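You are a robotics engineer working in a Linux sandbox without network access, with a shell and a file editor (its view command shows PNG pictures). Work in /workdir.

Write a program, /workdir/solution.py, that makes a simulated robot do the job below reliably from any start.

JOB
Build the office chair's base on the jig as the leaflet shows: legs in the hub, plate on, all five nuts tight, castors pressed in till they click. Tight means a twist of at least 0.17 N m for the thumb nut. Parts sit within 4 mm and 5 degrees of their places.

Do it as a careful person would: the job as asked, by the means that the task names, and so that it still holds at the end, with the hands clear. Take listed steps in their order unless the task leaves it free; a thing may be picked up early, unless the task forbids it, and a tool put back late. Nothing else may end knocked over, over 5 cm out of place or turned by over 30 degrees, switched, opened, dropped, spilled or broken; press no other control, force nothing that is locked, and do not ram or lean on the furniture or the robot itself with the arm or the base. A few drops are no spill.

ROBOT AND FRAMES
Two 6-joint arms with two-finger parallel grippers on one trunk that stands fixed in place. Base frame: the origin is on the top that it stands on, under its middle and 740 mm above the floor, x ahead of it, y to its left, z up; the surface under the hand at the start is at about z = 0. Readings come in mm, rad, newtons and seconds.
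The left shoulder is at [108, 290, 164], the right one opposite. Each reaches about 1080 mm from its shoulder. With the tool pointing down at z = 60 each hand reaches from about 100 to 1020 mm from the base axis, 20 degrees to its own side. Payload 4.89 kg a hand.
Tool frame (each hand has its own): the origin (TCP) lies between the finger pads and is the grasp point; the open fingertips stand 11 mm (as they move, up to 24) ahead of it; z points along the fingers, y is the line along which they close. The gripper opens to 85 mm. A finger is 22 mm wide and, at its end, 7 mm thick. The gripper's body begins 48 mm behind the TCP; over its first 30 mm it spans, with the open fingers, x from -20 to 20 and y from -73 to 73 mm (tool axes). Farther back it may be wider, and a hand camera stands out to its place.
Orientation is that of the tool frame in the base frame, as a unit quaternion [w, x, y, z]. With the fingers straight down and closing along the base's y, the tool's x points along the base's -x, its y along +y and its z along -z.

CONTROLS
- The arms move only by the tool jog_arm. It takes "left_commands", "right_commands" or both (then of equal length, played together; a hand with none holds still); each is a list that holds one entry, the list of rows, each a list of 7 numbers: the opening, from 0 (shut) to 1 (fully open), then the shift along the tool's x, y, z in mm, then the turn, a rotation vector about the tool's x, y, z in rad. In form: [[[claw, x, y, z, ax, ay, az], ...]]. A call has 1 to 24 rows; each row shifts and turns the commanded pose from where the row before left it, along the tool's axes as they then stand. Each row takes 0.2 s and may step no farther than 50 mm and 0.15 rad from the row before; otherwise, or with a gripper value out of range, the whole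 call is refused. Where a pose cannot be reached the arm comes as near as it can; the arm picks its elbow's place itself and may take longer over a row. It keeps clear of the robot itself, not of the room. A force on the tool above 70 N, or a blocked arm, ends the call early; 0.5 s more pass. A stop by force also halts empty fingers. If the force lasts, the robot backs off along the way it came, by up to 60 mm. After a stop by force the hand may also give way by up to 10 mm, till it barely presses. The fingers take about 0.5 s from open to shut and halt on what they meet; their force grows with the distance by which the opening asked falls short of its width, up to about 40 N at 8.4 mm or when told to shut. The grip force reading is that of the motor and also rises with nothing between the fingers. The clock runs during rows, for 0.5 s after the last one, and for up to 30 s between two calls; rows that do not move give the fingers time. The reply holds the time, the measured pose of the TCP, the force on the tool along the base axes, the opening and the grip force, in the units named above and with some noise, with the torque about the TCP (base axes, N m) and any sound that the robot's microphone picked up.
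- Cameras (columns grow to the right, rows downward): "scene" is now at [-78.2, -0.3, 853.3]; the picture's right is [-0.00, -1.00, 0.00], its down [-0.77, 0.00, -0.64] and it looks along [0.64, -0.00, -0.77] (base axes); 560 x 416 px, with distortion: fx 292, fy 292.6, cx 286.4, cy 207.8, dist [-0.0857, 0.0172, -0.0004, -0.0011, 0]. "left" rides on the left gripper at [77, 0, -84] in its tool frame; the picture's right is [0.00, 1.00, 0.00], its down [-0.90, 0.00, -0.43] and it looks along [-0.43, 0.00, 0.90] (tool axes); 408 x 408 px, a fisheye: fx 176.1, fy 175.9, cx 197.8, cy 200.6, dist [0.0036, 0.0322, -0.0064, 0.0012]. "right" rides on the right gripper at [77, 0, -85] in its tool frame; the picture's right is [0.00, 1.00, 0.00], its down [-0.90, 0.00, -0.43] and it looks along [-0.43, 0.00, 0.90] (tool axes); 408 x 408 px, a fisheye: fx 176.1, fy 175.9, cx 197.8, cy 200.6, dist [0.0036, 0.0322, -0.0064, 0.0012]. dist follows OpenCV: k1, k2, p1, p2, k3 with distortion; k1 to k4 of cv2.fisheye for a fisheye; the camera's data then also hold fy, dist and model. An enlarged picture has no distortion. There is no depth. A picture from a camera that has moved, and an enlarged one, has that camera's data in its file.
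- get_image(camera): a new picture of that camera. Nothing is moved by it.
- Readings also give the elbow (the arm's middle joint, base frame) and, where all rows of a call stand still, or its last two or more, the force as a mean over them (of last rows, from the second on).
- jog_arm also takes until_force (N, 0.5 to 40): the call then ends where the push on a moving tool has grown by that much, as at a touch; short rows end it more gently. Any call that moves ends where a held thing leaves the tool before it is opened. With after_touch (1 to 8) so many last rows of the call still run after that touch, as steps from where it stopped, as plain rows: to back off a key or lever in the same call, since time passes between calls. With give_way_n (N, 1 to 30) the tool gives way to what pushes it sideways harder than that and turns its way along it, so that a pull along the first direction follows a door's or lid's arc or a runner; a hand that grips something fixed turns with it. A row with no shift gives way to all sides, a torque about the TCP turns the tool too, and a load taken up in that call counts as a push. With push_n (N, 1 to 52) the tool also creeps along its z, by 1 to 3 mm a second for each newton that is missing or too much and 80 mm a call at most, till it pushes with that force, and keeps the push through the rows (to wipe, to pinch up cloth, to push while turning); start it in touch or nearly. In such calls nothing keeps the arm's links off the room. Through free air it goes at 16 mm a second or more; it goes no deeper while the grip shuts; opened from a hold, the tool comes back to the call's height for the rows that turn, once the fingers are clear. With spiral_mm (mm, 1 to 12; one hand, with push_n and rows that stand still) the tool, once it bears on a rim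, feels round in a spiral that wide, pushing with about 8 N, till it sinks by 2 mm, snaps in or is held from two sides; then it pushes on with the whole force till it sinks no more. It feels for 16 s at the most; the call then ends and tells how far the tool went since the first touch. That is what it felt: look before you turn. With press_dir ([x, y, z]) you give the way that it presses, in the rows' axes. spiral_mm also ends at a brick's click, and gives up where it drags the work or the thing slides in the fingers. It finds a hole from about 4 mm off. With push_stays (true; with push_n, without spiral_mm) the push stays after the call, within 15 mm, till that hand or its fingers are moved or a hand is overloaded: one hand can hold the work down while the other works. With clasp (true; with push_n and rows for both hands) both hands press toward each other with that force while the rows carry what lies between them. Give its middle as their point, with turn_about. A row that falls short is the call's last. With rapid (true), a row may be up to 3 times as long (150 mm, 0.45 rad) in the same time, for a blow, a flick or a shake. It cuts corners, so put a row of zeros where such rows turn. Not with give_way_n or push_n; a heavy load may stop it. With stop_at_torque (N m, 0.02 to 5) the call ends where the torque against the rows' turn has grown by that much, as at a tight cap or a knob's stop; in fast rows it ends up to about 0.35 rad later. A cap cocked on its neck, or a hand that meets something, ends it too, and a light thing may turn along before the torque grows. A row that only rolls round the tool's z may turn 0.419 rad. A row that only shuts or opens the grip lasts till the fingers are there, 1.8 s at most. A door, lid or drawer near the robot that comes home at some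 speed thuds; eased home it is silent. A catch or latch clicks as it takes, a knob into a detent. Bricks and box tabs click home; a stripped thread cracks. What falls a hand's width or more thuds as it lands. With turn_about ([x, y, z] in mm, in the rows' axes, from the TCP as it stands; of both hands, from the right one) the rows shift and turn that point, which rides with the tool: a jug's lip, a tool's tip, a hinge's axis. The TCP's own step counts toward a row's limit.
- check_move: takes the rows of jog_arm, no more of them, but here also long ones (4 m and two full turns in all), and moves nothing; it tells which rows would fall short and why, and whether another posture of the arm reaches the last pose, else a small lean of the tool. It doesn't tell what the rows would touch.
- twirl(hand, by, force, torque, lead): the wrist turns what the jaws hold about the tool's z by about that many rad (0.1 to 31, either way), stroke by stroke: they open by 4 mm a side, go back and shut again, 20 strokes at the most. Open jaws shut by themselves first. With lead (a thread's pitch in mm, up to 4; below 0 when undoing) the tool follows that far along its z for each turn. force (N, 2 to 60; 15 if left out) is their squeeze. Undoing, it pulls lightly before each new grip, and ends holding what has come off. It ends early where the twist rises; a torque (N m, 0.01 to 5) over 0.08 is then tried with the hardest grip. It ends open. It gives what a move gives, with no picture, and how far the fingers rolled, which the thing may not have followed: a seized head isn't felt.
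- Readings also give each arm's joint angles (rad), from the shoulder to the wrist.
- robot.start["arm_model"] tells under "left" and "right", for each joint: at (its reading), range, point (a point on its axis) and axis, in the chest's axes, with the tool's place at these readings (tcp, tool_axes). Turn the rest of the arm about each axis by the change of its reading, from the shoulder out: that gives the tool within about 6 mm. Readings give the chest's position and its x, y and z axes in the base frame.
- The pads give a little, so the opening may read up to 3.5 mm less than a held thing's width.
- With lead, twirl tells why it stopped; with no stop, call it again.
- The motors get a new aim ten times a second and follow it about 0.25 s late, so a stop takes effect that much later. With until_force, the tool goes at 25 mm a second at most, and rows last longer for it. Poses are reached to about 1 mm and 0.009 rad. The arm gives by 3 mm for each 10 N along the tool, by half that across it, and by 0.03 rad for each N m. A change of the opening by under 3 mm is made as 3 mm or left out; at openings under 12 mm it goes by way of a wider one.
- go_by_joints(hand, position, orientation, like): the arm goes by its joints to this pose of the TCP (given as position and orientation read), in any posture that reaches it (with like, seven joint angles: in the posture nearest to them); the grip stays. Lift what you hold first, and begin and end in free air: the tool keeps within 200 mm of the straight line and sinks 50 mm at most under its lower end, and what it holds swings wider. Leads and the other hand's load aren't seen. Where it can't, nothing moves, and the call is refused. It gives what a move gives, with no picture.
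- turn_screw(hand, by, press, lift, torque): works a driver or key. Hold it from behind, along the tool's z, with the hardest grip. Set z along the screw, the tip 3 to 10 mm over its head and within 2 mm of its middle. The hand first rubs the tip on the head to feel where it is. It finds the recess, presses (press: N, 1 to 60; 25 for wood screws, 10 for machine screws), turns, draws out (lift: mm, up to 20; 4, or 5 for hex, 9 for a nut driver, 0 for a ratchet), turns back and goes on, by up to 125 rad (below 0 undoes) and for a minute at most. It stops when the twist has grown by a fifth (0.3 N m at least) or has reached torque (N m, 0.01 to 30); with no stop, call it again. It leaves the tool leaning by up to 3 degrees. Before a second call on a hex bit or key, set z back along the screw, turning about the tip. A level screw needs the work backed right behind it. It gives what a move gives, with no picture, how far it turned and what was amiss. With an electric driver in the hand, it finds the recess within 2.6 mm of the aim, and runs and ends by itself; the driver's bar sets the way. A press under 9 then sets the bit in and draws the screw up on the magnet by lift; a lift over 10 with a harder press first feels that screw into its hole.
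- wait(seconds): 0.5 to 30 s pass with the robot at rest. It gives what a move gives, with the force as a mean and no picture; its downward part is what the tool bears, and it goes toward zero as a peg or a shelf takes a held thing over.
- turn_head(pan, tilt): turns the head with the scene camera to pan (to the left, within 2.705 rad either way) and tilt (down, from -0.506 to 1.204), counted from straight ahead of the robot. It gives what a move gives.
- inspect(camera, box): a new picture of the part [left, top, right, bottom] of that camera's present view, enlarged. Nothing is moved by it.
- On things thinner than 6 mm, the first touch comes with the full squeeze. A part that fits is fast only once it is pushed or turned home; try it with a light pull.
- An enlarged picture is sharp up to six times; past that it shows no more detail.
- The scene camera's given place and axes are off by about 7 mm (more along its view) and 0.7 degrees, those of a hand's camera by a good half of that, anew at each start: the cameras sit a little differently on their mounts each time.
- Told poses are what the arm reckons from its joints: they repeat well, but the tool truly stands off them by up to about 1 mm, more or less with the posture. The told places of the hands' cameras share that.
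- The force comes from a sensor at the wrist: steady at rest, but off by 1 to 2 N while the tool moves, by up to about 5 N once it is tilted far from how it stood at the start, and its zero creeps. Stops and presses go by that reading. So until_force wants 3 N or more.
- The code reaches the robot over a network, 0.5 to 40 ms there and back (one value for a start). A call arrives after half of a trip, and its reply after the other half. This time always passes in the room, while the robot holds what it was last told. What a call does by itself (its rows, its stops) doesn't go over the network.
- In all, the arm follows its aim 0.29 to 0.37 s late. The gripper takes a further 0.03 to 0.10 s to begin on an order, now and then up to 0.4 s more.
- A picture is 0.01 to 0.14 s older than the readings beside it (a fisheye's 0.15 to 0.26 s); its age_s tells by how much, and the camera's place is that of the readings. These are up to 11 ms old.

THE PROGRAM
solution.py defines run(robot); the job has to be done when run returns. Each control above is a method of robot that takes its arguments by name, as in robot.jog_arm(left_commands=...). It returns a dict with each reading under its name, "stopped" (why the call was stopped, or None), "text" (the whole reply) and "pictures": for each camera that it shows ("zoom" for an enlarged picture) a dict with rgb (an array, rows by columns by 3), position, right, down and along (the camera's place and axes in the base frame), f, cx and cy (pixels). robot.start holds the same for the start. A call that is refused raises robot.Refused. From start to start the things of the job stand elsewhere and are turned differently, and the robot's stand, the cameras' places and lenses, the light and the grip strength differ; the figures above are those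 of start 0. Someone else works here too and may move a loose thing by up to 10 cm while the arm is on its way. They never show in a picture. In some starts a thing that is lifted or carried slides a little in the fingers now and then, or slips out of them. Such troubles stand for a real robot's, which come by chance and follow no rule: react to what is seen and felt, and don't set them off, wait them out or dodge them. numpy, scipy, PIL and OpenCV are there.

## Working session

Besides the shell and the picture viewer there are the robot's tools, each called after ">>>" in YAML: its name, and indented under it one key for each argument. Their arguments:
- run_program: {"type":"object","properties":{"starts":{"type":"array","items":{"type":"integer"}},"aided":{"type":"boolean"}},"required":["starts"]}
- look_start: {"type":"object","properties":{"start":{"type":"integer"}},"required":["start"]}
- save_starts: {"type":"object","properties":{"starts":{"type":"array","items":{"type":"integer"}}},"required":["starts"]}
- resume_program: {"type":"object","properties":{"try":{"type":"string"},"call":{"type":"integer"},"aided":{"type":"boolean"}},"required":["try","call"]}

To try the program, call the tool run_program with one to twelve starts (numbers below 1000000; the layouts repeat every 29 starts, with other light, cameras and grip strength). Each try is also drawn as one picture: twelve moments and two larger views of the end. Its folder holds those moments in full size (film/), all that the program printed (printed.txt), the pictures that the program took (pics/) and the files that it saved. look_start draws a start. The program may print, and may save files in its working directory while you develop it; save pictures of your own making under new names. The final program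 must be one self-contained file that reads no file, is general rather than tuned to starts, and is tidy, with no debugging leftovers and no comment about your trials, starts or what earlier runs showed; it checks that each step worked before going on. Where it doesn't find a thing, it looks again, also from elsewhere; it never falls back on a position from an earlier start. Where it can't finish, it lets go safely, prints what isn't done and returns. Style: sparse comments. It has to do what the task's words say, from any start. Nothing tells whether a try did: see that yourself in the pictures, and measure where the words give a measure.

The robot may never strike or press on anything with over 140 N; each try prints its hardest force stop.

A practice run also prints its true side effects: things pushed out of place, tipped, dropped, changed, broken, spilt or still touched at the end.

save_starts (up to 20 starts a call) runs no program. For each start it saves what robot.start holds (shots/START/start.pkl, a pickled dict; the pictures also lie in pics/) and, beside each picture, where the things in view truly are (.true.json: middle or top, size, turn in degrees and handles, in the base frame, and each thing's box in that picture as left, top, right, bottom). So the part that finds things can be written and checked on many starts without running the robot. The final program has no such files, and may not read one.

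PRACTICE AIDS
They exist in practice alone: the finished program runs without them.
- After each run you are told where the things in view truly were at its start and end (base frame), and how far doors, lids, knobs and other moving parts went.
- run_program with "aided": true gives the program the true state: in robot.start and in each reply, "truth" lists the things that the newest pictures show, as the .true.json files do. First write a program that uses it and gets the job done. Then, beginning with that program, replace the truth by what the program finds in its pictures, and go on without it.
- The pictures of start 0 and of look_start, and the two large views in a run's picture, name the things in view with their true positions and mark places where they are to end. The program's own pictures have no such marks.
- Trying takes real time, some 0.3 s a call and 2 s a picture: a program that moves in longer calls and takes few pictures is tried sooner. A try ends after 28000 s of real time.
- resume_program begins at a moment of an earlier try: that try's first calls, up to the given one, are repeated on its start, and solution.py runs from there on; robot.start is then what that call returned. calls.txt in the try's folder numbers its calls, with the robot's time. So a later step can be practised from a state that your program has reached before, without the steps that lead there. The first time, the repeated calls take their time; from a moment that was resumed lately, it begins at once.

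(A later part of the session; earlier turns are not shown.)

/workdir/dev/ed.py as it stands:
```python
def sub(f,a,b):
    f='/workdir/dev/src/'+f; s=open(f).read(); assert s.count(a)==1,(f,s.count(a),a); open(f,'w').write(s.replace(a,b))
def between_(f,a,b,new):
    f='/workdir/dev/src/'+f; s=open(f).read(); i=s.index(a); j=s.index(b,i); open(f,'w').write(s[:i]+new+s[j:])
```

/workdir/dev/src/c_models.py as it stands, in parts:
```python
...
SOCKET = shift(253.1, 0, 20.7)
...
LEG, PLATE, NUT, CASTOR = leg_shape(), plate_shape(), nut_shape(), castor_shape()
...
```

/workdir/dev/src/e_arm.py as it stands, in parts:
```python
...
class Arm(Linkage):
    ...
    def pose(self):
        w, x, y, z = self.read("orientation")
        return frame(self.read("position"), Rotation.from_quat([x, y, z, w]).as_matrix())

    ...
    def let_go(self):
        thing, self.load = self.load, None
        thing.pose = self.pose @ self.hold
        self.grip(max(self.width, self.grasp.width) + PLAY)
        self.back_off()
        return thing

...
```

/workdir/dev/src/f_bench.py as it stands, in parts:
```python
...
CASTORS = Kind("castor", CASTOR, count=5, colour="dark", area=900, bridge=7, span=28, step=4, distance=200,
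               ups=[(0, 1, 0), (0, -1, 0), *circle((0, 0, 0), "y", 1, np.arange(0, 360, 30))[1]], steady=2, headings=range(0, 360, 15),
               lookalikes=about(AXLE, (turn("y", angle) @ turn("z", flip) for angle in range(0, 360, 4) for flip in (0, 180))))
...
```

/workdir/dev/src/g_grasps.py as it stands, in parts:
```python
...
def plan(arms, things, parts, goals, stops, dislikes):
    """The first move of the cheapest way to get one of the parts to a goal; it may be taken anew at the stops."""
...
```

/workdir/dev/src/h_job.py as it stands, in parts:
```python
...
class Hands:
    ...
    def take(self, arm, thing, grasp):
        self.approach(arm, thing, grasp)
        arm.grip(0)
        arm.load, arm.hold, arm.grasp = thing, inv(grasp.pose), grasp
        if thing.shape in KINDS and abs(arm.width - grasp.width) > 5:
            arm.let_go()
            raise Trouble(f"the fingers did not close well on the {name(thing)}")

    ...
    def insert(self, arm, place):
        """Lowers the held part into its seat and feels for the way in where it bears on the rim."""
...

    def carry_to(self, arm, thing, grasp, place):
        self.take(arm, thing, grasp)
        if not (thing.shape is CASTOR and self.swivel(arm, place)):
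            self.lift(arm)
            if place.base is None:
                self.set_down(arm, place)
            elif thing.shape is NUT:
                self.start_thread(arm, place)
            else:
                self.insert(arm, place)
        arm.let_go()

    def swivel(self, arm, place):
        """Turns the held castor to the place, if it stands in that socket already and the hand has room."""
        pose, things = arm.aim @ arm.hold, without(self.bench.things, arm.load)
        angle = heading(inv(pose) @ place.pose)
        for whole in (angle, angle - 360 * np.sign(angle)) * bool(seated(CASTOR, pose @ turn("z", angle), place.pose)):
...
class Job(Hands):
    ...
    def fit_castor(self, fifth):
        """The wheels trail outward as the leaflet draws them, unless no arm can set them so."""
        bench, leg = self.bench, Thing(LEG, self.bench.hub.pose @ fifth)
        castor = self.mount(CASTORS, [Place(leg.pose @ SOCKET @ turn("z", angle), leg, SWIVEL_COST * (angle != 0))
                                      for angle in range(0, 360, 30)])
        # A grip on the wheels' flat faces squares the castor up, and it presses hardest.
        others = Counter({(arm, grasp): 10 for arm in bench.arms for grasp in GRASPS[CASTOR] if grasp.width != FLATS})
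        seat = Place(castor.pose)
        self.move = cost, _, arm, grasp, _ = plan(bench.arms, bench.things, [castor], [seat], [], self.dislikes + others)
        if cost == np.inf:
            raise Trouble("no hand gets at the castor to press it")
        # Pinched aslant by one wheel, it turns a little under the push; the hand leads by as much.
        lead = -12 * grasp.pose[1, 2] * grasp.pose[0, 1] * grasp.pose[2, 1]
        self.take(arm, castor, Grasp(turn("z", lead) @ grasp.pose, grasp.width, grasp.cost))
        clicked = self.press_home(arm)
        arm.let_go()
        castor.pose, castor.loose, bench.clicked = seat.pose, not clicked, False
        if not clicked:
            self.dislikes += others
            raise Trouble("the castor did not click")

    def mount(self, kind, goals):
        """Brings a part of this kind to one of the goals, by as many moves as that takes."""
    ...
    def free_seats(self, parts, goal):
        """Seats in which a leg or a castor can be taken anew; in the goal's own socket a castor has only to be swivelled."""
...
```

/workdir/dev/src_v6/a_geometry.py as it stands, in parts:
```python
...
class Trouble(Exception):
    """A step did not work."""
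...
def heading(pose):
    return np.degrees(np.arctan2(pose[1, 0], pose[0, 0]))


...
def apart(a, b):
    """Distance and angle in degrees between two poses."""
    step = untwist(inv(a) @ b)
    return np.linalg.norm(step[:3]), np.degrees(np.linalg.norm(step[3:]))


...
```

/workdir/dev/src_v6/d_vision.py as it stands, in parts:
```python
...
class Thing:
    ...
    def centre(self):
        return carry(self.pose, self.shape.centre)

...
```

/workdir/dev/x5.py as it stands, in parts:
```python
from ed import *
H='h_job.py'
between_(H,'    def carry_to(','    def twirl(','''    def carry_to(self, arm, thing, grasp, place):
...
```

```bash
cd /workdir/dev; grep -h "heard" ../runs/039*/log.txt ../runs/040*/log.txt | sed 's/.*jog_arm \({[^}]*}\).*\(heard: [a-z ,]*\).*/\1 \2/' | sort | uniq -c | sort -rn | cut -c1-150; grep -n -B12 -A6 "does not lie in its seat" ../runs/040_start33/log.txt | cut -c1-200
```

```text
     32 {'push_n': 32} heard: snap
     28 {'push_n': 24} heard: snap
     19 {'push_n': 28} heard: snap
     19 {'push_n': 20} heard: snap
      8 {'push_n': 16} heard: snap
      6 {'push_n': 36} heard: snap
      1 {} heard: thud
      1 {} heard: snap
191-    fitted nut [275] [-1.7  0.4  0.2  0.1  0.3 -0.6] 0.37 -8 | est-true [-1.8 -1.3 -0.9] yaw 0.0 tilt 2
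192-    fitted nut [275] [-0.8  3.1  0.2  0.2  0.1 -1.3] 0.76 8 | est-true [-0.9  1.4 -0.9] yaw 0.0 tilt 2
193-    fitted nut [275] [ 0.   2.8 -0.1 -0.7 -0.9  3.1] 0.58 -0 | est-true [-0.1  1.1 -1.2] yaw 0.0 tilt 2
194-    hover plate [275] [-0.3  0.7  0.   0.   0.  -0.1] 0.64 12 | est-true [-0.2  2.1 -0.5] yaw 18.0 tilt 0
195-    weigh #277 p=[762.4, -41.6, 108.1] F=[-1.6, 0.0, 0.2]
196-    #278 t=824.2 jog_arm {'until_force': 3} p=[761.6, -40.6, 100.8] F=[-1.1, -1.1, 0.5] w=22.8 g=40.8 ['stopped in row 9 (left hand): TOUCH']
197-    #279 t=826.3 jog_arm {'push_n': 6} p=[761.0, -41.4, 100.8] F=[-4.0, 0.3, 5.5] w=22.4 g=41.0 []
198-    weigh #281 p=[761.0, -41.4, 100.9] F=[-3.8, 0.1, -6.6]
199-    glance nut [285] [-0.1  0.2  0.3 -0.1 -0.9  0.9] 0.40 -2 | est-true [ 0.1  1.  -0.8] yaw -24.0 tilt 0
200-    glance nut [285] [-0.6 -1.6  3.3  9.1  1.4 -2.5] 0.40 -27 | est-true [-0.4 -0.8  2.2] yaw -24.0 tilt 0
201-    glance nut [285] [ 0.1 -0.2  3.   8.2 -0.4 -6.2] 0.64 -12 | est-true [0.3 0.6 1.9] yaw -24.0 tilt 0
202-    glance nut [285] [ 0.2 -0.2  3.2  5.9 -6.7  6.2] 0.68 -12 | est-true [0.4 0.5 2.1] yaw -24.0 tilt 0
203:thumb nut 3: the thumb nut does not lie in its seat
204-  look_at #285 [761.5 -41.5   0. ] 300
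205-    study nut [294, 296] [-0.2 -0.1  1.7  0.7 -0.  -2.9] 0.55 10 | est-true [-0.1  0.7  0.6] yaw -24.0 tilt 0
206-    recognise thumb nut [294, 296] -> [759.7 -38.1  71.1] ypr [-45.3   2.   -2.9] 0.88 45 | est-true [-0.6  1.   0.6] yaw -24.0 tilt 0 1.2s
207-  tighten #296 
208-    glance nut [298] [-0.1  0.5  0.2 -1.2  0.4 -2.7] 0.74 6 | est-true [0.2 1.1 0. ] yaw -24.0 tilt 0
209-    #300 t=931.9 twirl {'hand': 'left', 'by': 31.0, 'lead': 1.0, 'torque': 0.26} p=[761.2, -38.9, 98.9] F=[-0.5, -1.2, -0.7] w=35.7 g=0.1 ['fingers rolled: 20.944', 'strokes: 7']
```

```bash
cd /workdir/dev; python3 - <<'E'
from ed import *
sub('h_job.py',"lead = -12 * grasp","lead = -14 * grasp")
sub('h_job.py',"""            else:
                self.insert(arm, place)
        arm.let_go()
""","""            else:
                self.insert(arm, place)
        arm.let_go()
        if self.bench.clicked and thing.shape is CASTOR and place.base is not None:
            thing.loose = False
            raise Trouble("the castor has clicked in early")
""")
sub('h_job.py',"""    def carry_to(self, arm, thing, grasp, place):
        self.take(arm, thing, grasp)
""","""    def carry_to(self, arm, thing, grasp, place):
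        self.take(arm, thing, grasp)
        self.bench.clicked = False
""")
sub('h_job.py',"""        castor = self.mount(CASTORS, [""","""        if any(thing.shape is CASTOR and not thing.loose and apart(thing.pose, leg.pose @ SOCKET)[0] < 30 for thing in bench.things):
            return
        castor = self.mount(CASTORS, [""")
E
sed -n '/def fit_castor/,/def mount/p' src/h_job.py
cat > e43.py <<'E'
_bm = Job.best_move
def bm(self, things, parts, goals):
    if parts[0].shape is LEG and self.bench.hub.pose[1, 3] > 20 and abs(heading(goals[0].pose)) < 10 and all(p.centre[2] < 40 for p in parts):
        seats = [p for p in self.free_seats(parts, goals[0]) if abs(heading(p.pose)) > 10]
        return plan(self.bench.arms, things, parts, seats, [], self.dislikes)
    return _bm(self, things, parts, goals)
Job.best_move = bm
E
python3 build.py dev e43.py; cp -r src src_v7
```

```text
    def fit_castor(self, fifth):
        """The wheels trail outward as the leaflet draws them, unless no arm can set them so."""
        bench, leg = self.bench, Thing(LEG, self.bench.hub.pose @ fifth)
        if any(thing.shape is CASTOR and not thing.loose and apart(thing.pose, leg.pose @ SOCKET)[0] < 30 for thing in bench.things):
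            return
        castor = self.mount(CASTORS, [Place(leg.pose @ SOCKET @ turn("z", angle), leg, SWIVEL_COST * (angle != 0))
                                      for angle in range(0, 360, 30)])
        # A grip on the wheels' flat faces squares the castor up, and it presses hardest.
        others = Counter({(arm, grasp): 10 for arm in bench.arms for grasp in GRASPS[CASTOR] if grasp.width != FLATS})
        seat = Place(castor.pose)
        self.move = cost, _, arm, grasp, _ = plan(bench.arms, bench.things, [castor], [seat], [], self.dislikes + others)
        if cost == np.inf:
            raise Trouble("no hand gets at the castor to press it")
        # Pinched aslant by one wheel, it turns a little under the push; the hand leads by as much.
        lead = -14 * grasp.pose[1, 2] * grasp.pose[0, 1] * grasp.pose[2, 1]
        self.take(arm, castor, Grasp(turn("z", lead) @ grasp.pose, grasp.width, grasp.cost))
        clicked = self.press_home(arm)
        arm.let_go()
        castor.pose, castor.loose, bench.clicked = seat.pose, not clicked, False
        if not clicked:
            self.dislikes += others
            raise Trouble("the castor did not click")

    def mount(self, kind, goals):
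1902 lines
```

>>> run_program:
  starts: [34,13,6,4,7,9,12,17,29,40,44,31]
  aided: true

```text
start 34: the program ran to its end; ended at 1908 s after 578 calls; force stops 0; side effects: none; picture: runs/045_start34/film.png
truly, at the start (base frame, mm): base leg middle [790.0, -456.0, 17.0], turned 90.0 degrees; base leg middle [710.0, -456.0, 17.0], turned 90.0 degrees; base leg middle [630.0, -456.0, 17.0], turned 90.0 degrees; base leg middle [550.0, -456.0, 17.0], turned 90.0 degrees; base leg middle [470.0, -456.0, 17.0], turned 90.0 degrees; clamp plate middle [840.0, 441.0, 9.0], turned 81.0 degrees; twin-wheel castor middle [885.0, 120.0, 24.0], turned 106.0 degrees; thumb nut middle [878.0, 227.0, 11.0], turned 12.0 degrees; twin-wheel castor middle [668.0, 227.0, 24.0], turned 96.0 degrees; thumb nut middle [478.0, 373.0, 11.0], turned -9.0 degrees; twin-wheel castor middle [333.0, 333.0, 24.0], turned 157.0 degrees; thumb nut middle [434.0, 129.0, 11.0], turned -89.0 degrees; twin-wheel castor middle [385.0, 212.0, 24.0], turned 129.0 degrees; thumb nut middle [519.0, 222.0, 11.0], turned 151.0 degrees; twin-wheel castor middle [682.0, 527.0, 24.0], turned -90.0 degrees; thumb nut middle [545.0, 347.0, 11.0], turned -129.0 degrees
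truly, at the end (base frame, mm): base leg middle [713.0, -201.0, 51.0], turned -72.0 degrees; base leg middle [541.0, 36.0, 51.0], turned 144.0 degrees; base leg middle [541.0, -146.0, 51.0], turned -144.0 degrees; base leg middle [712.0, 92.0, 51.0], turned 72.0 degrees; base leg middle [819.0, -57.0, 51.0], turned -1.0 degrees; clamp plate middle [665.0, -55.0, 71.0], turned 18.0 degrees; twin-wheel castor middle [445.0, 105.0, 102.0], turned 144.0 degrees; thumb nut middle [647.0, -109.0, 76.0], turned 163.0 degrees; twin-wheel castor middle [747.0, 204.0, 102.0], turned 72.0 degrees; thumb nut middle [711.0, -22.0, 76.0], turned 80.0 degrees; twin-wheel castor middle [937.0, -59.0, 102.0], turned -1.0 degrees; thumb nut middle [711.0, -89.0, 76.0], turned -117.0 degrees; twin-wheel castor middle [750.0, -314.0, 102.0], turned -72.0 degrees; thumb nut middle [608.0, -55.0, 76.0], turned 136.0 degrees; twin-wheel castor middle [446.0, -216.0, 102.0], turned -144.0 degrees; thumb nut middle [647.0, -1.0, 76.0], turned -122.0 degrees
The base is built.

start 13: the program ran to its end; ended at 2477 s after 780 calls; force stops 0; side effects: none; picture: runs/045_start13/film.png
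truly, at the start (base frame, mm): base leg middle [740.0, -506.0, 17.0], turned 90.0 degrees; base leg middle [660.0, -506.0, 17.0], turned 90.0 degrees; base leg middle [580.0, -506.0, 17.0], turned 90.0 degrees; base leg middle [500.0, -506.0, 17.0], turned 90.0 degrees; base leg middle [420.0, -506.0, 17.0], turned 90.0 degrees; clamp plate middle [750.0, 401.0, 9.0], turned -171.0 degrees; twin-wheel castor middle [625.0, 164.0, 24.0], turned 67.0 degrees; thumb nut middle [847.0, 238.0, 11.0], turned 9.0 degrees; twin-wheel castor middle [759.0, 133.0, 24.0], turned 23.0 degrees; thumb nut middle [588.0, 391.0, 11.0], turned 121.0 degrees; twin-wheel castor middle [262.0, 342.0, 24.0], turned -136.0 degrees; thumb nut middle [312.0, 183.0, 11.0], turned 48.0 degrees; twin-wheel castor middle [458.0, 92.0, 24.0], turned -144.0 degrees; thumb nut middle [377.0, 166.0, 11.0], turned -57.0 degrees; twin-wheel castor middle [449.0, 404.0, 24.0], turned -4.0 degrees; thumb nut middle [449.0, 281.0, 11.0], turned 124.0 degrees
truly, at the end (base frame, mm): base leg middle [663.0, -252.0, 51.0], turned -72.0 degrees; base leg middle [490.0, -195.0, 51.0], turned -144.0 degrees; base leg middle [770.0, -106.0, 51.0], turned 0.0 degrees; base leg middle [491.0, -14.0, 51.0], turned 144.0 degrees; base leg middle [663.0, 41.0, 51.0], turned 72.0 degrees; clamp plate middle [616.0, -106.0, 71.0], turned 162.0 degrees; twin-wheel castor middle [396.0, 56.0, 102.0], turned 143.0 degrees; thumb nut middle [597.0, -159.0, 75.0], turned -111.0 degrees; twin-wheel castor middle [700.0, 153.0, 102.0], turned 72.0 degrees; thumb nut middle [661.0, -139.0, 75.0], turned -46.0 degrees; twin-wheel castor middle [394.0, -264.0, 102.0], turned -144.0 degrees; thumb nut middle [661.0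, -72.0, 76.0], turned 0.0 degrees; twin-wheel castor middle [700.0, -364.0, 102.0], turned -72.0 degrees; thumb nut middle [597.0, -51.0, 76.0], turned 145.0 degrees; twin-wheel castor middle [888.0, -106.0, 102.0], turned 0.0 degrees; thumb nut middle [558.0, -105.0, 76.0], turned 52.0 degrees
leg 5: the right arm was stopped: stopped in row 19 (right hand): the held thing left the tool; the commanded pose is now the measured one
castor 4: the right arm was stopped: stopped in row 9 (right hand): the held thing left the tool; the commanded pose is now the measured one
The base is built.

start 6: the program ran to its end; ended at 2390 s after 791 calls; force stops 0; side effects: none; picture: runs/045_start6/film.png
truly, at the start (base frame, mm): base leg middle [890.0, -406.0, 17.0], turned 90.0 degrees; base leg middle [810.0, -406.0, 17.0], turned 90.0 degrees; base leg middle [730.0, -406.0, 17.0], turned 90.0 degrees; base leg middle [650.0, -406.0, 17.0], turned 90.0 degrees; base leg middle [570.0, -406.0, 17.0], turned 90.0 degrees; clamp plate middle [929.0, 548.0, 9.0], turned 165.0 degrees; twin-wheel castor middle [999.0, 286.0, 24.0], turned -80.0 degrees; thumb nut middle [762.0, 535.0, 11.0], turned -161.0 degrees; twin-wheel castor middle [888.0, 247.0, 24.0], turned 56.0 degrees; thumb nut middle [711.0, 502.0, 11.0], turned 157.0 degrees; twin-wheel castor middle [570.0, 213.0, 24.0], turned 167.0 degrees; thumb nut middle [428.0, 279.0, 11.0], turned 47.0 degrees; twin-wheel castor middle [685.0, 423.0, 24.0], turned 11.0 degrees; thumb nut middle [559.0, 391.0, 11.0], turned 119.0 degrees; twin-wheel castor middle [456.0, 396.0, 24.0], turned 136.0 degrees; thumb nut middle [716.0, 259.0, 11.0], turned 147.0 degrees
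truly, at the end (base frame, mm): base leg middle [641.0, -96.0, 51.0], turned -144.0 degrees; base leg middle [920.0, -6.0, 51.0], turned -1.0 degrees; base leg middle [813.0, -151.0, 51.0], turned -72.0 degrees; base leg middle [641.0, 86.0, 51.0], turned 144.0 degrees; base leg middle [813.0, 142.0, 51.0], turned 72.0 degrees; clamp plate middle [765.0, -5.0, 71.0], turned 162.0 degrees; twin-wheel castor middle [545.0, 155.0, 102.0], turned 144.0 degrees; thumb nut middle [747.0, -59.0, 76.0], turned 17.0 degrees; twin-wheel castor middle [546.0, -166.0, 102.0], turned -144.0 degrees; thumb nut middle [708.0, -5.0, 76.0], turned -42.0 degrees; twin-wheel castor middle [850.0, -263.0, 102.0], turned -72.0 degrees; thumb nut middle [747.0, 49.0, 76.0], turned -28.0 degrees; twin-wheel castor middle [850.0, 254.0, 102.0], turned 72.0 degrees; thumb nut middle [811.0, -39.0, 76.0], turned -80.0 degrees; twin-wheel castor middle [1038.0, -8.0, 102.0], turned -2.0 degrees; thumb nut middle [811.0, 29.0, 76.0], turned 54.0 degrees
leg 1: the right hand has lost its load
castor 2: the left hand has lost its load
castor 4: the castor does not go into its seat
The base is built.

start 4: the program ran to its end; ended at 2027 s after 639 calls; force stops 0; side effects: none; picture: runs/045_start4/film.png
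truly, at the start (base frame, mm): base leg middle [840.0, -406.0, 17.0], turned 90.0 degrees; base leg middle [760.0, -406.0, 17.0], turned 90.0 degrees; base leg middle [680.0, -406.0, 17.0], turned 90.0 degrees; base leg middle [600.0, -406.0, 17.0], turned 90.0 degrees; base leg middle [520.0, -406.0, 17.0], turned 90.0 degrees; clamp plate middle [898.0, 506.0, 9.0], turned 75.0 degrees; twin-wheel castor middle [924.0, 172.0, 24.0], turned 83.0 degrees; thumb nut middle [677.0, 390.0, 11.0], turned 164.0 degrees; twin-wheel castor middle [742.0, 469.0, 24.0], turned 103.0 degrees; thumb nut middle [569.0, 274.0, 11.0], turned 95.0 degrees; twin-wheel castor middle [815.0, 291.0, 24.0], turned 48.0 degrees; thumb nut middle [512.0, 185.0, 11.0], turned -160.0 degrees; twin-wheel castor middle [350.0, 299.0, 24.0], turned -127.0 degrees; thumb nut middle [961.0, 274.0, 11.0], turned -106.0 degrees; twin-wheel castor middle [463.0, 457.0, 24.0], turned 4.0 degrees; thumb nut middle [616.0, 209.0, 11.0], turned -125.0 degrees
truly, at the end (base frame, mm): base leg middle [591.0, -96.0, 51.0], turned -144.0 degrees; base leg middle [590.0, 85.0, 51.0], turned 144.0 degrees; base leg middle [764.0, -151.0, 51.0], turned -71.0 degrees; base leg middle [762.0, 142.0, 51.0], turned 72.0 degrees; base leg middle [870.0, -6.0, 51.0], turned 0.0 degrees; clamp plate middle [716.0, -5.0, 71.0], turned 18.0 degrees; twin-wheel castor middle [495.0, 154.0, 102.0], turned 144.0 degrees; thumb nut middle [658.0, -5.0, 76.0], turned 3.0 degrees; twin-wheel castor middle [988.0, -7.0, 102.0], turned -2.0 degrees; thumb nut middle [761.0, 29.0, 76.0], turned -127.0 degrees; twin-wheel castor middle [798.0, 254.0, 102.0], turned 72.0 degrees; thumb nut middle [761.0, -39.0, 76.0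], turned 21.0 degrees; twin-wheel castor middle [495.0, -166.0, 102.0], turned -144.0 degrees; thumb nut middle [697.0, 49.0, 76.0], turned -168.0 degrees; twin-wheel castor middle [802.0, -263.0, 102.0], turned -72.0 degrees; thumb nut middle [697.0, -59.0, 76.0], turned -12.0 degrees
The base is built.

start 7: the program ran to its end; ended at 2235 s after 721 calls; force stops 0; side effects: none; picture: runs/045_start7/film.png
truly, at the start (base frame, mm): base leg middle [890.0, -406.0, 17.0], turned 90.0 degrees; base leg middle [810.0, -406.0, 17.0], turned 90.0 degrees; base leg middle [730.0, -406.0, 17.0], turned 90.0 degrees; base leg middle [650.0, -406.0, 17.0], turned 90.0 degrees; base leg middle [570.0, -406.0, 17.0], turned 90.0 degrees; clamp plate middle [950.0, 518.0, 9.0], turned 160.0 degrees; twin-wheel castor middle [933.0, 180.0, 24.0], turned 60.0 degrees; thumb nut middle [616.0, 438.0, 11.0], turned 172.0 degrees; twin-wheel castor middle [953.0, 283.0, 24.0], turned -155.0 degrees; thumb nut middle [438.0, 293.0, 11.0], turned -120.0 degrees; twin-wheel castor middle [641.0, 208.0, 24.0], turned -164.0 degrees; thumb nut middle [979.0, 379.0, 11.0], turned 106.0 degrees; twin-wheel castor middle [710.0, 463.0, 24.0], turned -148.0 degrees; thumb nut middle [494.0, 471.0, 11.0], turned 153.0 degrees; twin-wheel castor middle [724.0, 583.0, 24.0], turned 126.0 degrees; thumb nut middle [715.0, 258.0, 11.0], turned 135.0 degrees
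truly, at the end (base frame, mm): base leg middle [814.0, 141.0, 51.0], turned 72.0 degrees; base leg middle [919.0, -7.0, 51.0], turned -1.0 degrees; base leg middle [641.0, 86.0, 51.0], turned 144.0 degrees; base leg middle [641.0, -97.0, 51.0], turned -143.0 degrees; base leg middle [813.0, -151.0, 51.0], turned -72.0 degrees; clamp plate middle [765.0, -4.0, 71.0], turned 162.0 degrees; twin-wheel castor middle [546.0, 156.0, 102.0], turned 144.0 degrees; thumb nut middle [708.0, -5.0, 76.0], turned 5.0 degrees; twin-wheel castor middle [547.0, -168.0, 102.0], turned -143.0 degrees; thumb nut middle [747.0, 49.0, 76.0], turned 57.0 degrees; twin-wheel castor middle [1037.0, -8.0, 102.0], turned -2.0 degrees; thumb nut middle [747.0, -59.0, 76.0], turned 138.0 degrees; twin-wheel castor middle [851.0, 253.0, 102.0], turned 72.0 degrees; thumb nut middle [811.0, -39.0, 76.0], turned -74.0 degrees; twin-wheel castor middle [850.0, -264.0, 102.0], turned -71.0 degrees; thumb nut middle [811.0, 28.0, 76.0], turned 157.0 degrees
leg 1: the right hand has lost its load
castor 1: the castor does not go into its seat
The base is built.

start 9: the program ran to its end; ended at 2091 s after 637 calls; force stops 0; side effects: none; picture: runs/045_start9/film.png
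truly, at the start (base frame, mm): base leg middle [840.0, -356.0, 17.0], turned 90.0 degrees; base leg middle [760.0, -356.0, 17.0], turned 90.0 degrees; base leg middle [680.0, -356.0, 17.0], turned 90.0 degrees; base leg middle [600.0, -356.0, 17.0], turned 90.0 degrees; base leg middle [520.0, -356.0, 17.0], turned 90.0 degrees; clamp plate middle [805.0, 553.0, 9.0], turned -43.0 degrees; twin-wheel castor middle [776.0, 327.0, 24.0], turned 118.0 degrees; thumb nut middle [477.0, 268.0, 11.0], turned -68.0 degrees; twin-wheel castor middle [533.0, 436.0, 24.0], turned 54.0 degrees; thumb nut middle [631.0, 498.0, 11.0], turned 28.0 degrees; twin-wheel castor middle [850.0, 317.0, 24.0], turned 123.0 degrees; thumb nut middle [649.0, 566.0, 11.0], turned 26.0 degrees; twin-wheel castor middle [409.0, 523.0, 24.0], turned -141.0 degrees; thumb nut middle [437.0, 335.0, 11.0], turned -139.0 degrees; twin-wheel castor middle [628.0, 285.0, 24.0], turned 52.0 degrees; thumb nut middle [717.0, 327.0, 11.0], turned -147.0 degrees
truly, at the end (base frame, mm): base leg middle [591.0, 136.0, 51.0], turned 144.0 degrees; base leg middle [870.0, 45.0, 51.0], turned 0.0 degrees; base leg middle [763.0, -101.0, 51.0], turned -72.0 degrees; base leg middle [591.0, -47.0, 51.0], turned -143.0 degrees; base leg middle [764.0, 191.0, 51.0], turned 72.0 degrees; clamp plate middle [715.0, 45.0, 71.0], turned -54.0 degrees; twin-wheel castor middle [800.0, -214.0, 102.0], turned -71.0 degrees; thumb nut middle [658.0, 45.0, 76.0], turned 96.0 degrees; twin-wheel castor middle [988.0, 44.0, 102.0], turned -2.0 degrees; thumb nut middle [761.0, 11.0, 76.0], turned -135.0 degrees; twin-wheel castor middle [496.0, 206.0, 102.0], turned 144.0 degrees; thumb nut middle [697.0, 99.0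, 76.0], turned -123.0 degrees; twin-wheel castor middle [801.0, 303.0, 102.0], turned 72.0 degrees; thumb nut middle [697.0, -9.0, 76.0], turned 174.0 degrees; twin-wheel castor middle [496.0, -117.0, 102.0], turned -144.0 degrees; thumb nut middle [761.0, 79.0, 76.0], turned -92.0 degrees
The base is built.

start 12: the program ran to its end; ended at 1964 s after 620 calls; force stops 0; side effects: none; picture: runs/045_start12/film.png
truly, at the start (base frame, mm): base leg middle [840.0, -506.0, 17.0], turned 90.0 degrees; base leg middle [760.0, -506.0, 17.0], turned 90.0 degrees; base leg middle [680.0, -506.0, 17.0], turned 90.0 degrees; base leg middle [600.0, -506.0, 17.0], turned 90.0 degrees; base leg middle [520.0, -506.0, 17.0], turned 90.0 degrees; clamp plate middle [840.0, 465.0, 9.0], turned -77.0 degrees; twin-wheel castor middle [556.0, 168.0, 24.0], turned 148.0 degrees; thumb nut middle [911.0, 242.0, 11.0], turned -84.0 degrees; twin-wheel castor middle [918.0, 325.0, 24.0], turned 39.0 degrees; thumb nut middle [490.0, 379.0, 11.0], turned -62.0 degrees; twin-wheel castor middle [930.0, 46.0, 24.0], turned 156.0 degrees; thumb nut middle [666.0, 298.0, 11.0], turned -60.0 degrees; twin-wheel castor middle [746.0, 160.0, 24.0], turned -54.0 degrees; thumb nut middle [429.0, 140.0, 11.0], turned -55.0 degrees; twin-wheel castor middle [376.0, 251.0, 24.0], turned 72.0 degrees; thumb nut middle [620.0, 380.0, 11.0], turned -73.0 degrees
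truly, at the end (base frame, mm): base leg middle [591.0, -14.0, 51.0], turned 144.0 degrees; base leg middle [591.0, -196.0, 51.0], turned -144.0 degrees; base leg middle [763.0, -252.0, 51.0], turned -72.0 degrees; base leg middle [870.0, -106.0, 51.0], turned 0.0 degrees; base leg middle [763.0, 41.0, 51.0], turned 72.0 degrees; clamp plate middle [715.0, -105.0, 71.0], turned -126.0 degrees; twin-wheel castor middle [495.0, -266.0, 102.0], turned -144.0 degrees; thumb nut middle [697.0, -51.0, 76.0], turned -128.0 degrees; twin-wheel castor middle [496.0, 56.0, 102.0], turned 144.0 degrees; thumb nut middle [658.0, -105.0, 76.0], turned 83.0 degrees; twin-wheel castor middle [799.0, 154.0, 102.0], turned 73.0 degrees; thumb nut middle [697.0, -159.0, 76.0], turned -110.0 degrees; twin-wheel castor middle [799.0, -364.0, 102.0], turned -72.0 degrees; thumb nut middle [761.0, -72.0, 76.0], turned 139.0 degrees; twin-wheel castor middle [988.0, -106.0, 102.0], turned 0.0 degrees; thumb nut middle [761.0, -139.0, 76.0], turned 24.0 degrees
The base is built.

start 17: the program ran to its end; ended at 1971 s after 615 calls; force stops 0; side effects: none; picture: runs/045_start17/film.png
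truly, at the start (base frame, mm): base leg middle [840.0, -356.0, 17.0], turned 90.0 degrees; base leg middle [760.0, -356.0, 17.0], turned 90.0 degrees; base leg middle [680.0, -356.0, 17.0], turned 90.0 degrees; base leg middle [600.0, -356.0, 17.0], turned 90.0 degrees; base leg middle [520.0, -356.0, 17.0], turned 90.0 degrees; clamp plate middle [873.0, 539.0, 9.0], turned 155.0 degrees; twin-wheel castor middle [897.0, 164.0, 27.0], turned -135.0 degrees; thumb nut middle [878.0, 338.0, 11.0], turned -14.0 degrees; twin-wheel castor middle [916.0, 287.0, 24.0], turned 18.0 degrees; thumb nut middle [666.0, 308.0, 11.0], turned 108.0 degrees; twin-wheel castor middle [606.0, 229.0, 27.0], turned -109.0 degrees; thumb nut middle [924.0, 406.0, 11.0], turned -146.0 degrees; twin-wheel castor middle [580.0, 504.0, 24.0], turned -38.0 degrees; thumb nut middle [686.0, 583.0, 11.0], turned 4.0 degrees; twin-wheel castor middle [830.0, 301.0, 24.0], turned -84.0 degrees; thumb nut middle [538.0, 247.0, 11.0], turned 164.0 degrees
truly, at the end (base frame, mm): base leg middle [869.0, 45.0, 51.0], turned 0.0 degrees; base leg middle [764.0, -101.0, 51.0], turned -72.0 degrees; base leg middle [590.0, -45.0, 51.0], turned -144.0 degrees; base leg middle [590.0, 135.0, 51.0], turned 144.0 degrees; base leg middle [763.0, 191.0, 51.0], turned 72.0 degrees; clamp plate middle [715.0, 44.0, 71.0], turned 162.0 degrees; twin-wheel castor middle [801.0, -213.0, 102.0], turned -72.0 degrees; thumb nut middle [697.0, -9.0, 76.0], turned -76.0 degrees; twin-wheel castor middle [495.0, 204.0, 102.0], turned 144.0 degrees; thumb nut middle [761.0, 78.0, 76.0], turned -6.0 degrees; twin-wheel castor middle [987.0, 45.0, 102.0], turned -1.0 degrees; thumb nut middle [658.0, 45.0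, 76.0], turned -124.0 degrees; twin-wheel castor middle [494.0, -114.0, 102.0], turned -144.0 degrees; thumb nut middle [761.0, 11.0, 76.0], turned -173.0 degrees; twin-wheel castor middle [800.0, 303.0, 102.0], turned 72.0 degrees; thumb nut middle [697.0, 99.0, 76.0], turned 26.0 degrees
thumb nut 4: the fingers did not close well on the thumb nut
The base is built.

start 29: the program ran to its end; ended at 2160 s after 704 calls; force stops 0; side effects: none; picture: runs/045_start29/film.png
truly, at the start (base frame, mm): base leg middle [790.0, -306.0, 17.0], turned 90.0 degrees; base leg middle [710.0, -306.0, 17.0], turned 90.0 degrees; base leg middle [630.0, -306.0, 17.0], turned 90.0 degrees; base leg middle [550.0, -306.0, 17.0], turned 90.0 degrees; base leg middle [470.0, -306.0, 17.0], turned 90.0 degrees; clamp plate middle [833.0, 612.0, 9.0], turned 4.0 degrees; twin-wheel castor middle [876.0, 476.0, 24.0], turned -68.0 degrees; thumb nut middle [632.0, 356.0, 11.0], turned -167.0 degrees; twin-wheel castor middle [308.0, 387.0, 24.0], turned -107.0 degrees; thumb nut middle [466.0, 577.0, 11.0], turned -141.0 degrees; twin-wheel castor middle [802.0, 313.0, 24.0], turned 127.0 degrees; thumb nut middle [502.0, 526.0, 11.0], turned -102.0 degrees; twin-wheel castor middle [681.0, 544.0, 24.0], turned -8.0 degrees; thumb nut middle [691.0, 346.0, 11.0], turned 41.0 degrees; twin-wheel castor middle [557.0, 368.0, 24.0], turned -153.0 degrees; thumb nut middle [446.0, 341.0, 11.0], turned -142.0 degrees
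truly, at the end (base frame, mm): base leg middle [819.0, 96.0, 51.0], turned 1.0 degrees; base leg middle [540.0, 185.0, 51.0], turned 144.0 degrees; base leg middle [712.0, -52.0, 51.0], turned -72.0 degrees; base leg middle [713.0, 242.0, 51.0], turned 72.0 degrees; base leg middle [541.0, 4.0, 51.0], turned -144.0 degrees; clamp plate middle [665.0, 94.0, 70.0], turned -54.0 degrees; twin-wheel castor middle [750.0, 354.0, 102.0], turned 72.0 degrees; thumb nut middle [711.0, 62.0, 75.0], turned -57.0 degrees; twin-wheel castor middle [445.0, 255.0, 102.0], turned 143.0 degrees; thumb nut middle [711.0, 129.0, 75.0], turned 125.0 degrees; twin-wheel castor middle [748.0, -165.0, 102.0], turned -72.0 degrees; thumb nut middle [608.0, 95.0, 75.0], turned 46.0 degrees; twin-wheel castor middle [937.0, 97.0, 102.0], turned 0.0 degrees; thumb nut middle [647.0, 41.0, 75.0], turned 180.0 degrees; twin-wheel castor middle [445.0, -65.0, 102.0], turned -144.0 degrees; thumb nut middle [647.0, 149.0, 75.0], turned -78.0 degrees
castor 1: the castor has rolled between the fingers
The base is built.

start 40: the program ran to its end; ended at 2036 s after 643 calls; force stops 0; side effects: none; picture: runs/045_start40/film.png
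truly, at the start (base frame, mm): base leg middle [790.0, -356.0, 17.0], turned 90.0 degrees; base leg middle [710.0, -356.0, 17.0], turned 90.0 degrees; base leg middle [630.0, -356.0, 17.0], turned 90.0 degrees; base leg middle [550.0, -356.0, 17.0], turned 90.0 degrees; base leg middle [470.0, -356.0, 17.0], turned 90.0 degrees; clamp plate middle [817.0, 573.0, 9.0], turned -168.0 degrees; twin-wheel castor middle [583.0, 315.0, 24.0], turned 30.0 degrees; thumb nut middle [380.0, 547.0, 11.0], turned -165.0 degrees; twin-wheel castor middle [658.0, 468.0, 24.0], turned -171.0 degrees; thumb nut middle [536.0, 467.0, 11.0], turned -109.0 degrees; twin-wheel castor middle [886.0, 317.0, 24.0], turned 83.0 degrees; thumb nut middle [521.0, 547.0, 11.0], turned 151.0 degrees; twin-wheel castor middle [475.0, 254.0, 24.0], turned -158.0 degrees; thumb nut middle [676.0, 319.0, 11.0], turned -122.0 degrees; twin-wheel castor middle [475.0, 361.0, 41.0], turned 132.0 degrees; thumb nut middle [648.0, 554.0, 11.0], turned -52.0 degrees
truly, at the end (base frame, mm): base leg middle [541.0, 136.0, 51.0], turned 144.0 degrees; base leg middle [713.0, 191.0, 51.0], turned 72.0 degrees; base leg middle [712.0, -102.0, 51.0], turned -72.0 degrees; base leg middle [819.0, 45.0, 51.0], turned 0.0 degrees; base leg middle [541.0, -46.0, 51.0], turned -143.0 degrees; clamp plate middle [665.0, 45.0, 71.0], turned 162.0 degrees; twin-wheel castor middle [446.0, -117.0, 102.0], turned -144.0 degrees; thumb nut middle [711.0, 11.0, 76.0], turned 8.0 degrees; twin-wheel castor middle [751.0, 303.0, 102.0], turned 72.0 degrees; thumb nut middle [608.0, 45.0, 76.0], turned -131.0 degrees; twin-wheel castor middle [445.0, 205.0, 102.0], turned 144.0 degrees; thumb nut middle [647.0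, -9.0, 76.0], turned -109.0 degrees; twin-wheel castor middle [747.0, -214.0, 102.0], turned -72.0 degrees; thumb nut middle [647.0, 99.0, 76.0], turned -79.0 degrees; twin-wheel castor middle [937.0, 46.0, 102.0], turned 0.0 degrees; thumb nut middle [711.0, 79.0, 76.0], turned 9.0 degrees
The base is built.

start 44: the program ran to its end; ended at 2964 s after 957 calls; force stops 0; side effects: cb castor0 on the floor; picture: runs/045_start44/film.png
truly, at the start (base frame, mm): base leg middle [740.0, -406.0, 17.0], turned 90.0 degrees; base leg middle [660.0, -406.0, 17.0], turned 90.0 degrees; base leg middle [580.0, -406.0, 17.0], turned 90.0 degrees; base leg middle [500.0, -406.0, 17.0], turned 90.0 degrees; base leg middle [420.0, -406.0, 17.0], turned 90.0 degrees; clamp plate middle [753.0, 496.0, 9.0], turned 146.0 degrees; twin-wheel castor middle [801.0, 248.0, 24.0], turned -62.0 degrees; thumb nut middle [298.0, 331.0, 11.0], turned -91.0 degrees; twin-wheel castor middle [592.0, 427.0, 24.0], turned 25.0 degrees; thumb nut middle [396.0, 443.0, 11.0], turned -22.0 degrees; twin-wheel castor middle [528.0, 235.0, 24.0], turned 94.0 degrees; thumb nut middle [601.0, 248.0, 11.0], turned 76.0 degrees; twin-wheel castor middle [666.0, 267.0, 24.0], turned 118.0 degrees; thumb nut middle [478.0, 511.0, 11.0], turned -103.0 degrees; twin-wheel castor middle [416.0, 195.0, 24.0], turned -169.0 degrees; thumb nut middle [352.0, 440.0, 11.0], turned -87.0 degrees
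truly, at the end (base frame, mm): base leg middle [662.0, -152.0, 51.0], turned -72.0 degrees; base leg middle [491.0, -96.0, 51.0], turned -144.0 degrees; base leg middle [769.0, -6.0, 51.0], turned 0.0 degrees; base leg middle [491.0, 86.0, 51.0], turned 144.0 degrees; base leg middle [663.0, 141.0, 51.0], turned 72.0 degrees; clamp plate middle [615.0, -4.0, 71.0], turned 90.0 degrees; thumb nut middle [597.0, 49.0, 76.0], turned 13.0 degrees; twin-wheel castor middle [698.0, -264.0, 102.0], turned -72.0 degrees; thumb nut middle [558.0, -5.0, 76.0], turned -67.0 degrees; twin-wheel castor middle [396.0, -167.0, 102.0], turned -143.0 degrees; thumb nut middle [597.0, -59.0, 76.0], turned -8.0 degrees; twin-wheel castor middle [887.0, -7.0, 102.0], turned 0.0 degrees; thumb nut middle [661.0, 28.0, 76.0], turned -100.0 degrees; twin-wheel castor middle [703.0, 252.0, 103.0], turned 64.0 degrees; thumb nut middle [661.0, -39.0, 76.0], turned -117.0 degrees; leaflet middle [262.0, -33.0, 133.0], turned 89.0 degrees
leg 5: the right arm was stopped: stopped in row 17 (right hand): the held thing left the tool; the commanded pose is now the measured one
leg 5: the right arm was stopped: stopped in row 19 (right hand): the held thing left the tool; the commanded pose is now the measured one
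castor 1: the castor does not go into its seat
castor 5: the left arm was stopped: stopped in row 15 (left hand): the held thing left the tool; the commanded pose is now the measured one
castor 5: the left arm was stopped: stopped in row 7 (left hand): the held thing left the tool; the commanded pose is now the measured one
castor 5: the castor is no longer where it was
castor 5: the castor is caught
castor 5: the castor is no longer where it was
castor 5: the castor is no longer where it was
castor 5: the castor is no longer where it was
castor 5: the castor is no longer where it was
castor 5: the castor is no longer where it was
castor 5: the castor is no longer where it was
castor 5: the castor is no longer where it was
castor 5: the castor is no longer where it was
Not done: castor 5

start 31: the program ran to its end; ended at 2082 s after 629 calls; force stops 0; side effects: none; picture: runs/045_start31/film.png
truly, at the start (base frame, mm): base leg middle [740.0, -356.0, 17.0], turned 90.0 degrees; base leg middle [660.0, -356.0, 17.0], turned 90.0 degrees; base leg middle [580.0, -356.0, 17.0], turned 90.0 degrees; base leg middle [500.0, -356.0, 17.0], turned 90.0 degrees; base leg middle [420.0, -356.0, 17.0], turned 90.0 degrees; clamp plate middle [752.0, 520.0, 9.0], turned -90.0 degrees; twin-wheel castor middle [829.0, 226.0, 24.0], turned 91.0 degrees; thumb nut middle [358.0, 335.0, 11.0], turned 17.0 degrees; twin-wheel castor middle [455.0, 252.0, 24.0], turned -99.0 degrees; thumb nut middle [604.0, 460.0, 11.0], turned -121.0 degrees; twin-wheel castor middle [589.0, 282.0, 24.0], turned -135.0 degrees; thumb nut middle [591.0, 538.0, 11.0], turned 74.0 degrees; twin-wheel castor middle [591.0, 634.0, 24.0], turned 2.0 degrees; thumb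 nut middle [365.0, 260.0, 11.0], turned -81.0 degrees; twin-wheel castor middle [461.0, 495.0, 24.0], turned -125.0 degrees; thumb nut middle [417.0, 313.0, 11.0], turned -89.0 degrees
truly, at the end (base frame, mm): base leg middle [662.0, -102.0, 51.0], turned -73.0 degrees; base leg middle [663.0, 193.0, 51.0], turned 72.0 degrees; base leg middle [490.0, -45.0, 51.0], turned -145.0 degrees; base leg middle [490.0, 135.0, 51.0], turned 144.0 degrees; base leg middle [769.0, 44.0, 51.0], turned 0.0 degrees; clamp plate middle [614.0, 45.0, 71.0], turned -54.0 degrees; twin-wheel castor middle [394.0, -113.0, 102.0], turned -144.0 degrees; thumb nut middle [661.0, 78.0, 76.0], turned 143.0 degrees; twin-wheel castor middle [395.0, 205.0, 102.0], turned 144.0 degrees; thumb nut middle [597.0, 99.0, 76.0], turned -48.0 degrees; twin-wheel castor middle [697.0, -215.0, 102.0], turned -72.0 degrees; thumb nut middle [661.0, 11.0, 76.0], turned 50.0 degrees; twin-wheel castor middle [887.0, 44.0, 102.0], turned 0.0 degrees; thumb nut middle [597.0, -9.0, 76.0], turned -107.0 degrees; twin-wheel castor middle [699.0, 305.0, 102.0], turned 72.0 degrees; thumb nut middle [558.0, 45.0, 76.0], turned 99.0 degrees
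The base is built.
```

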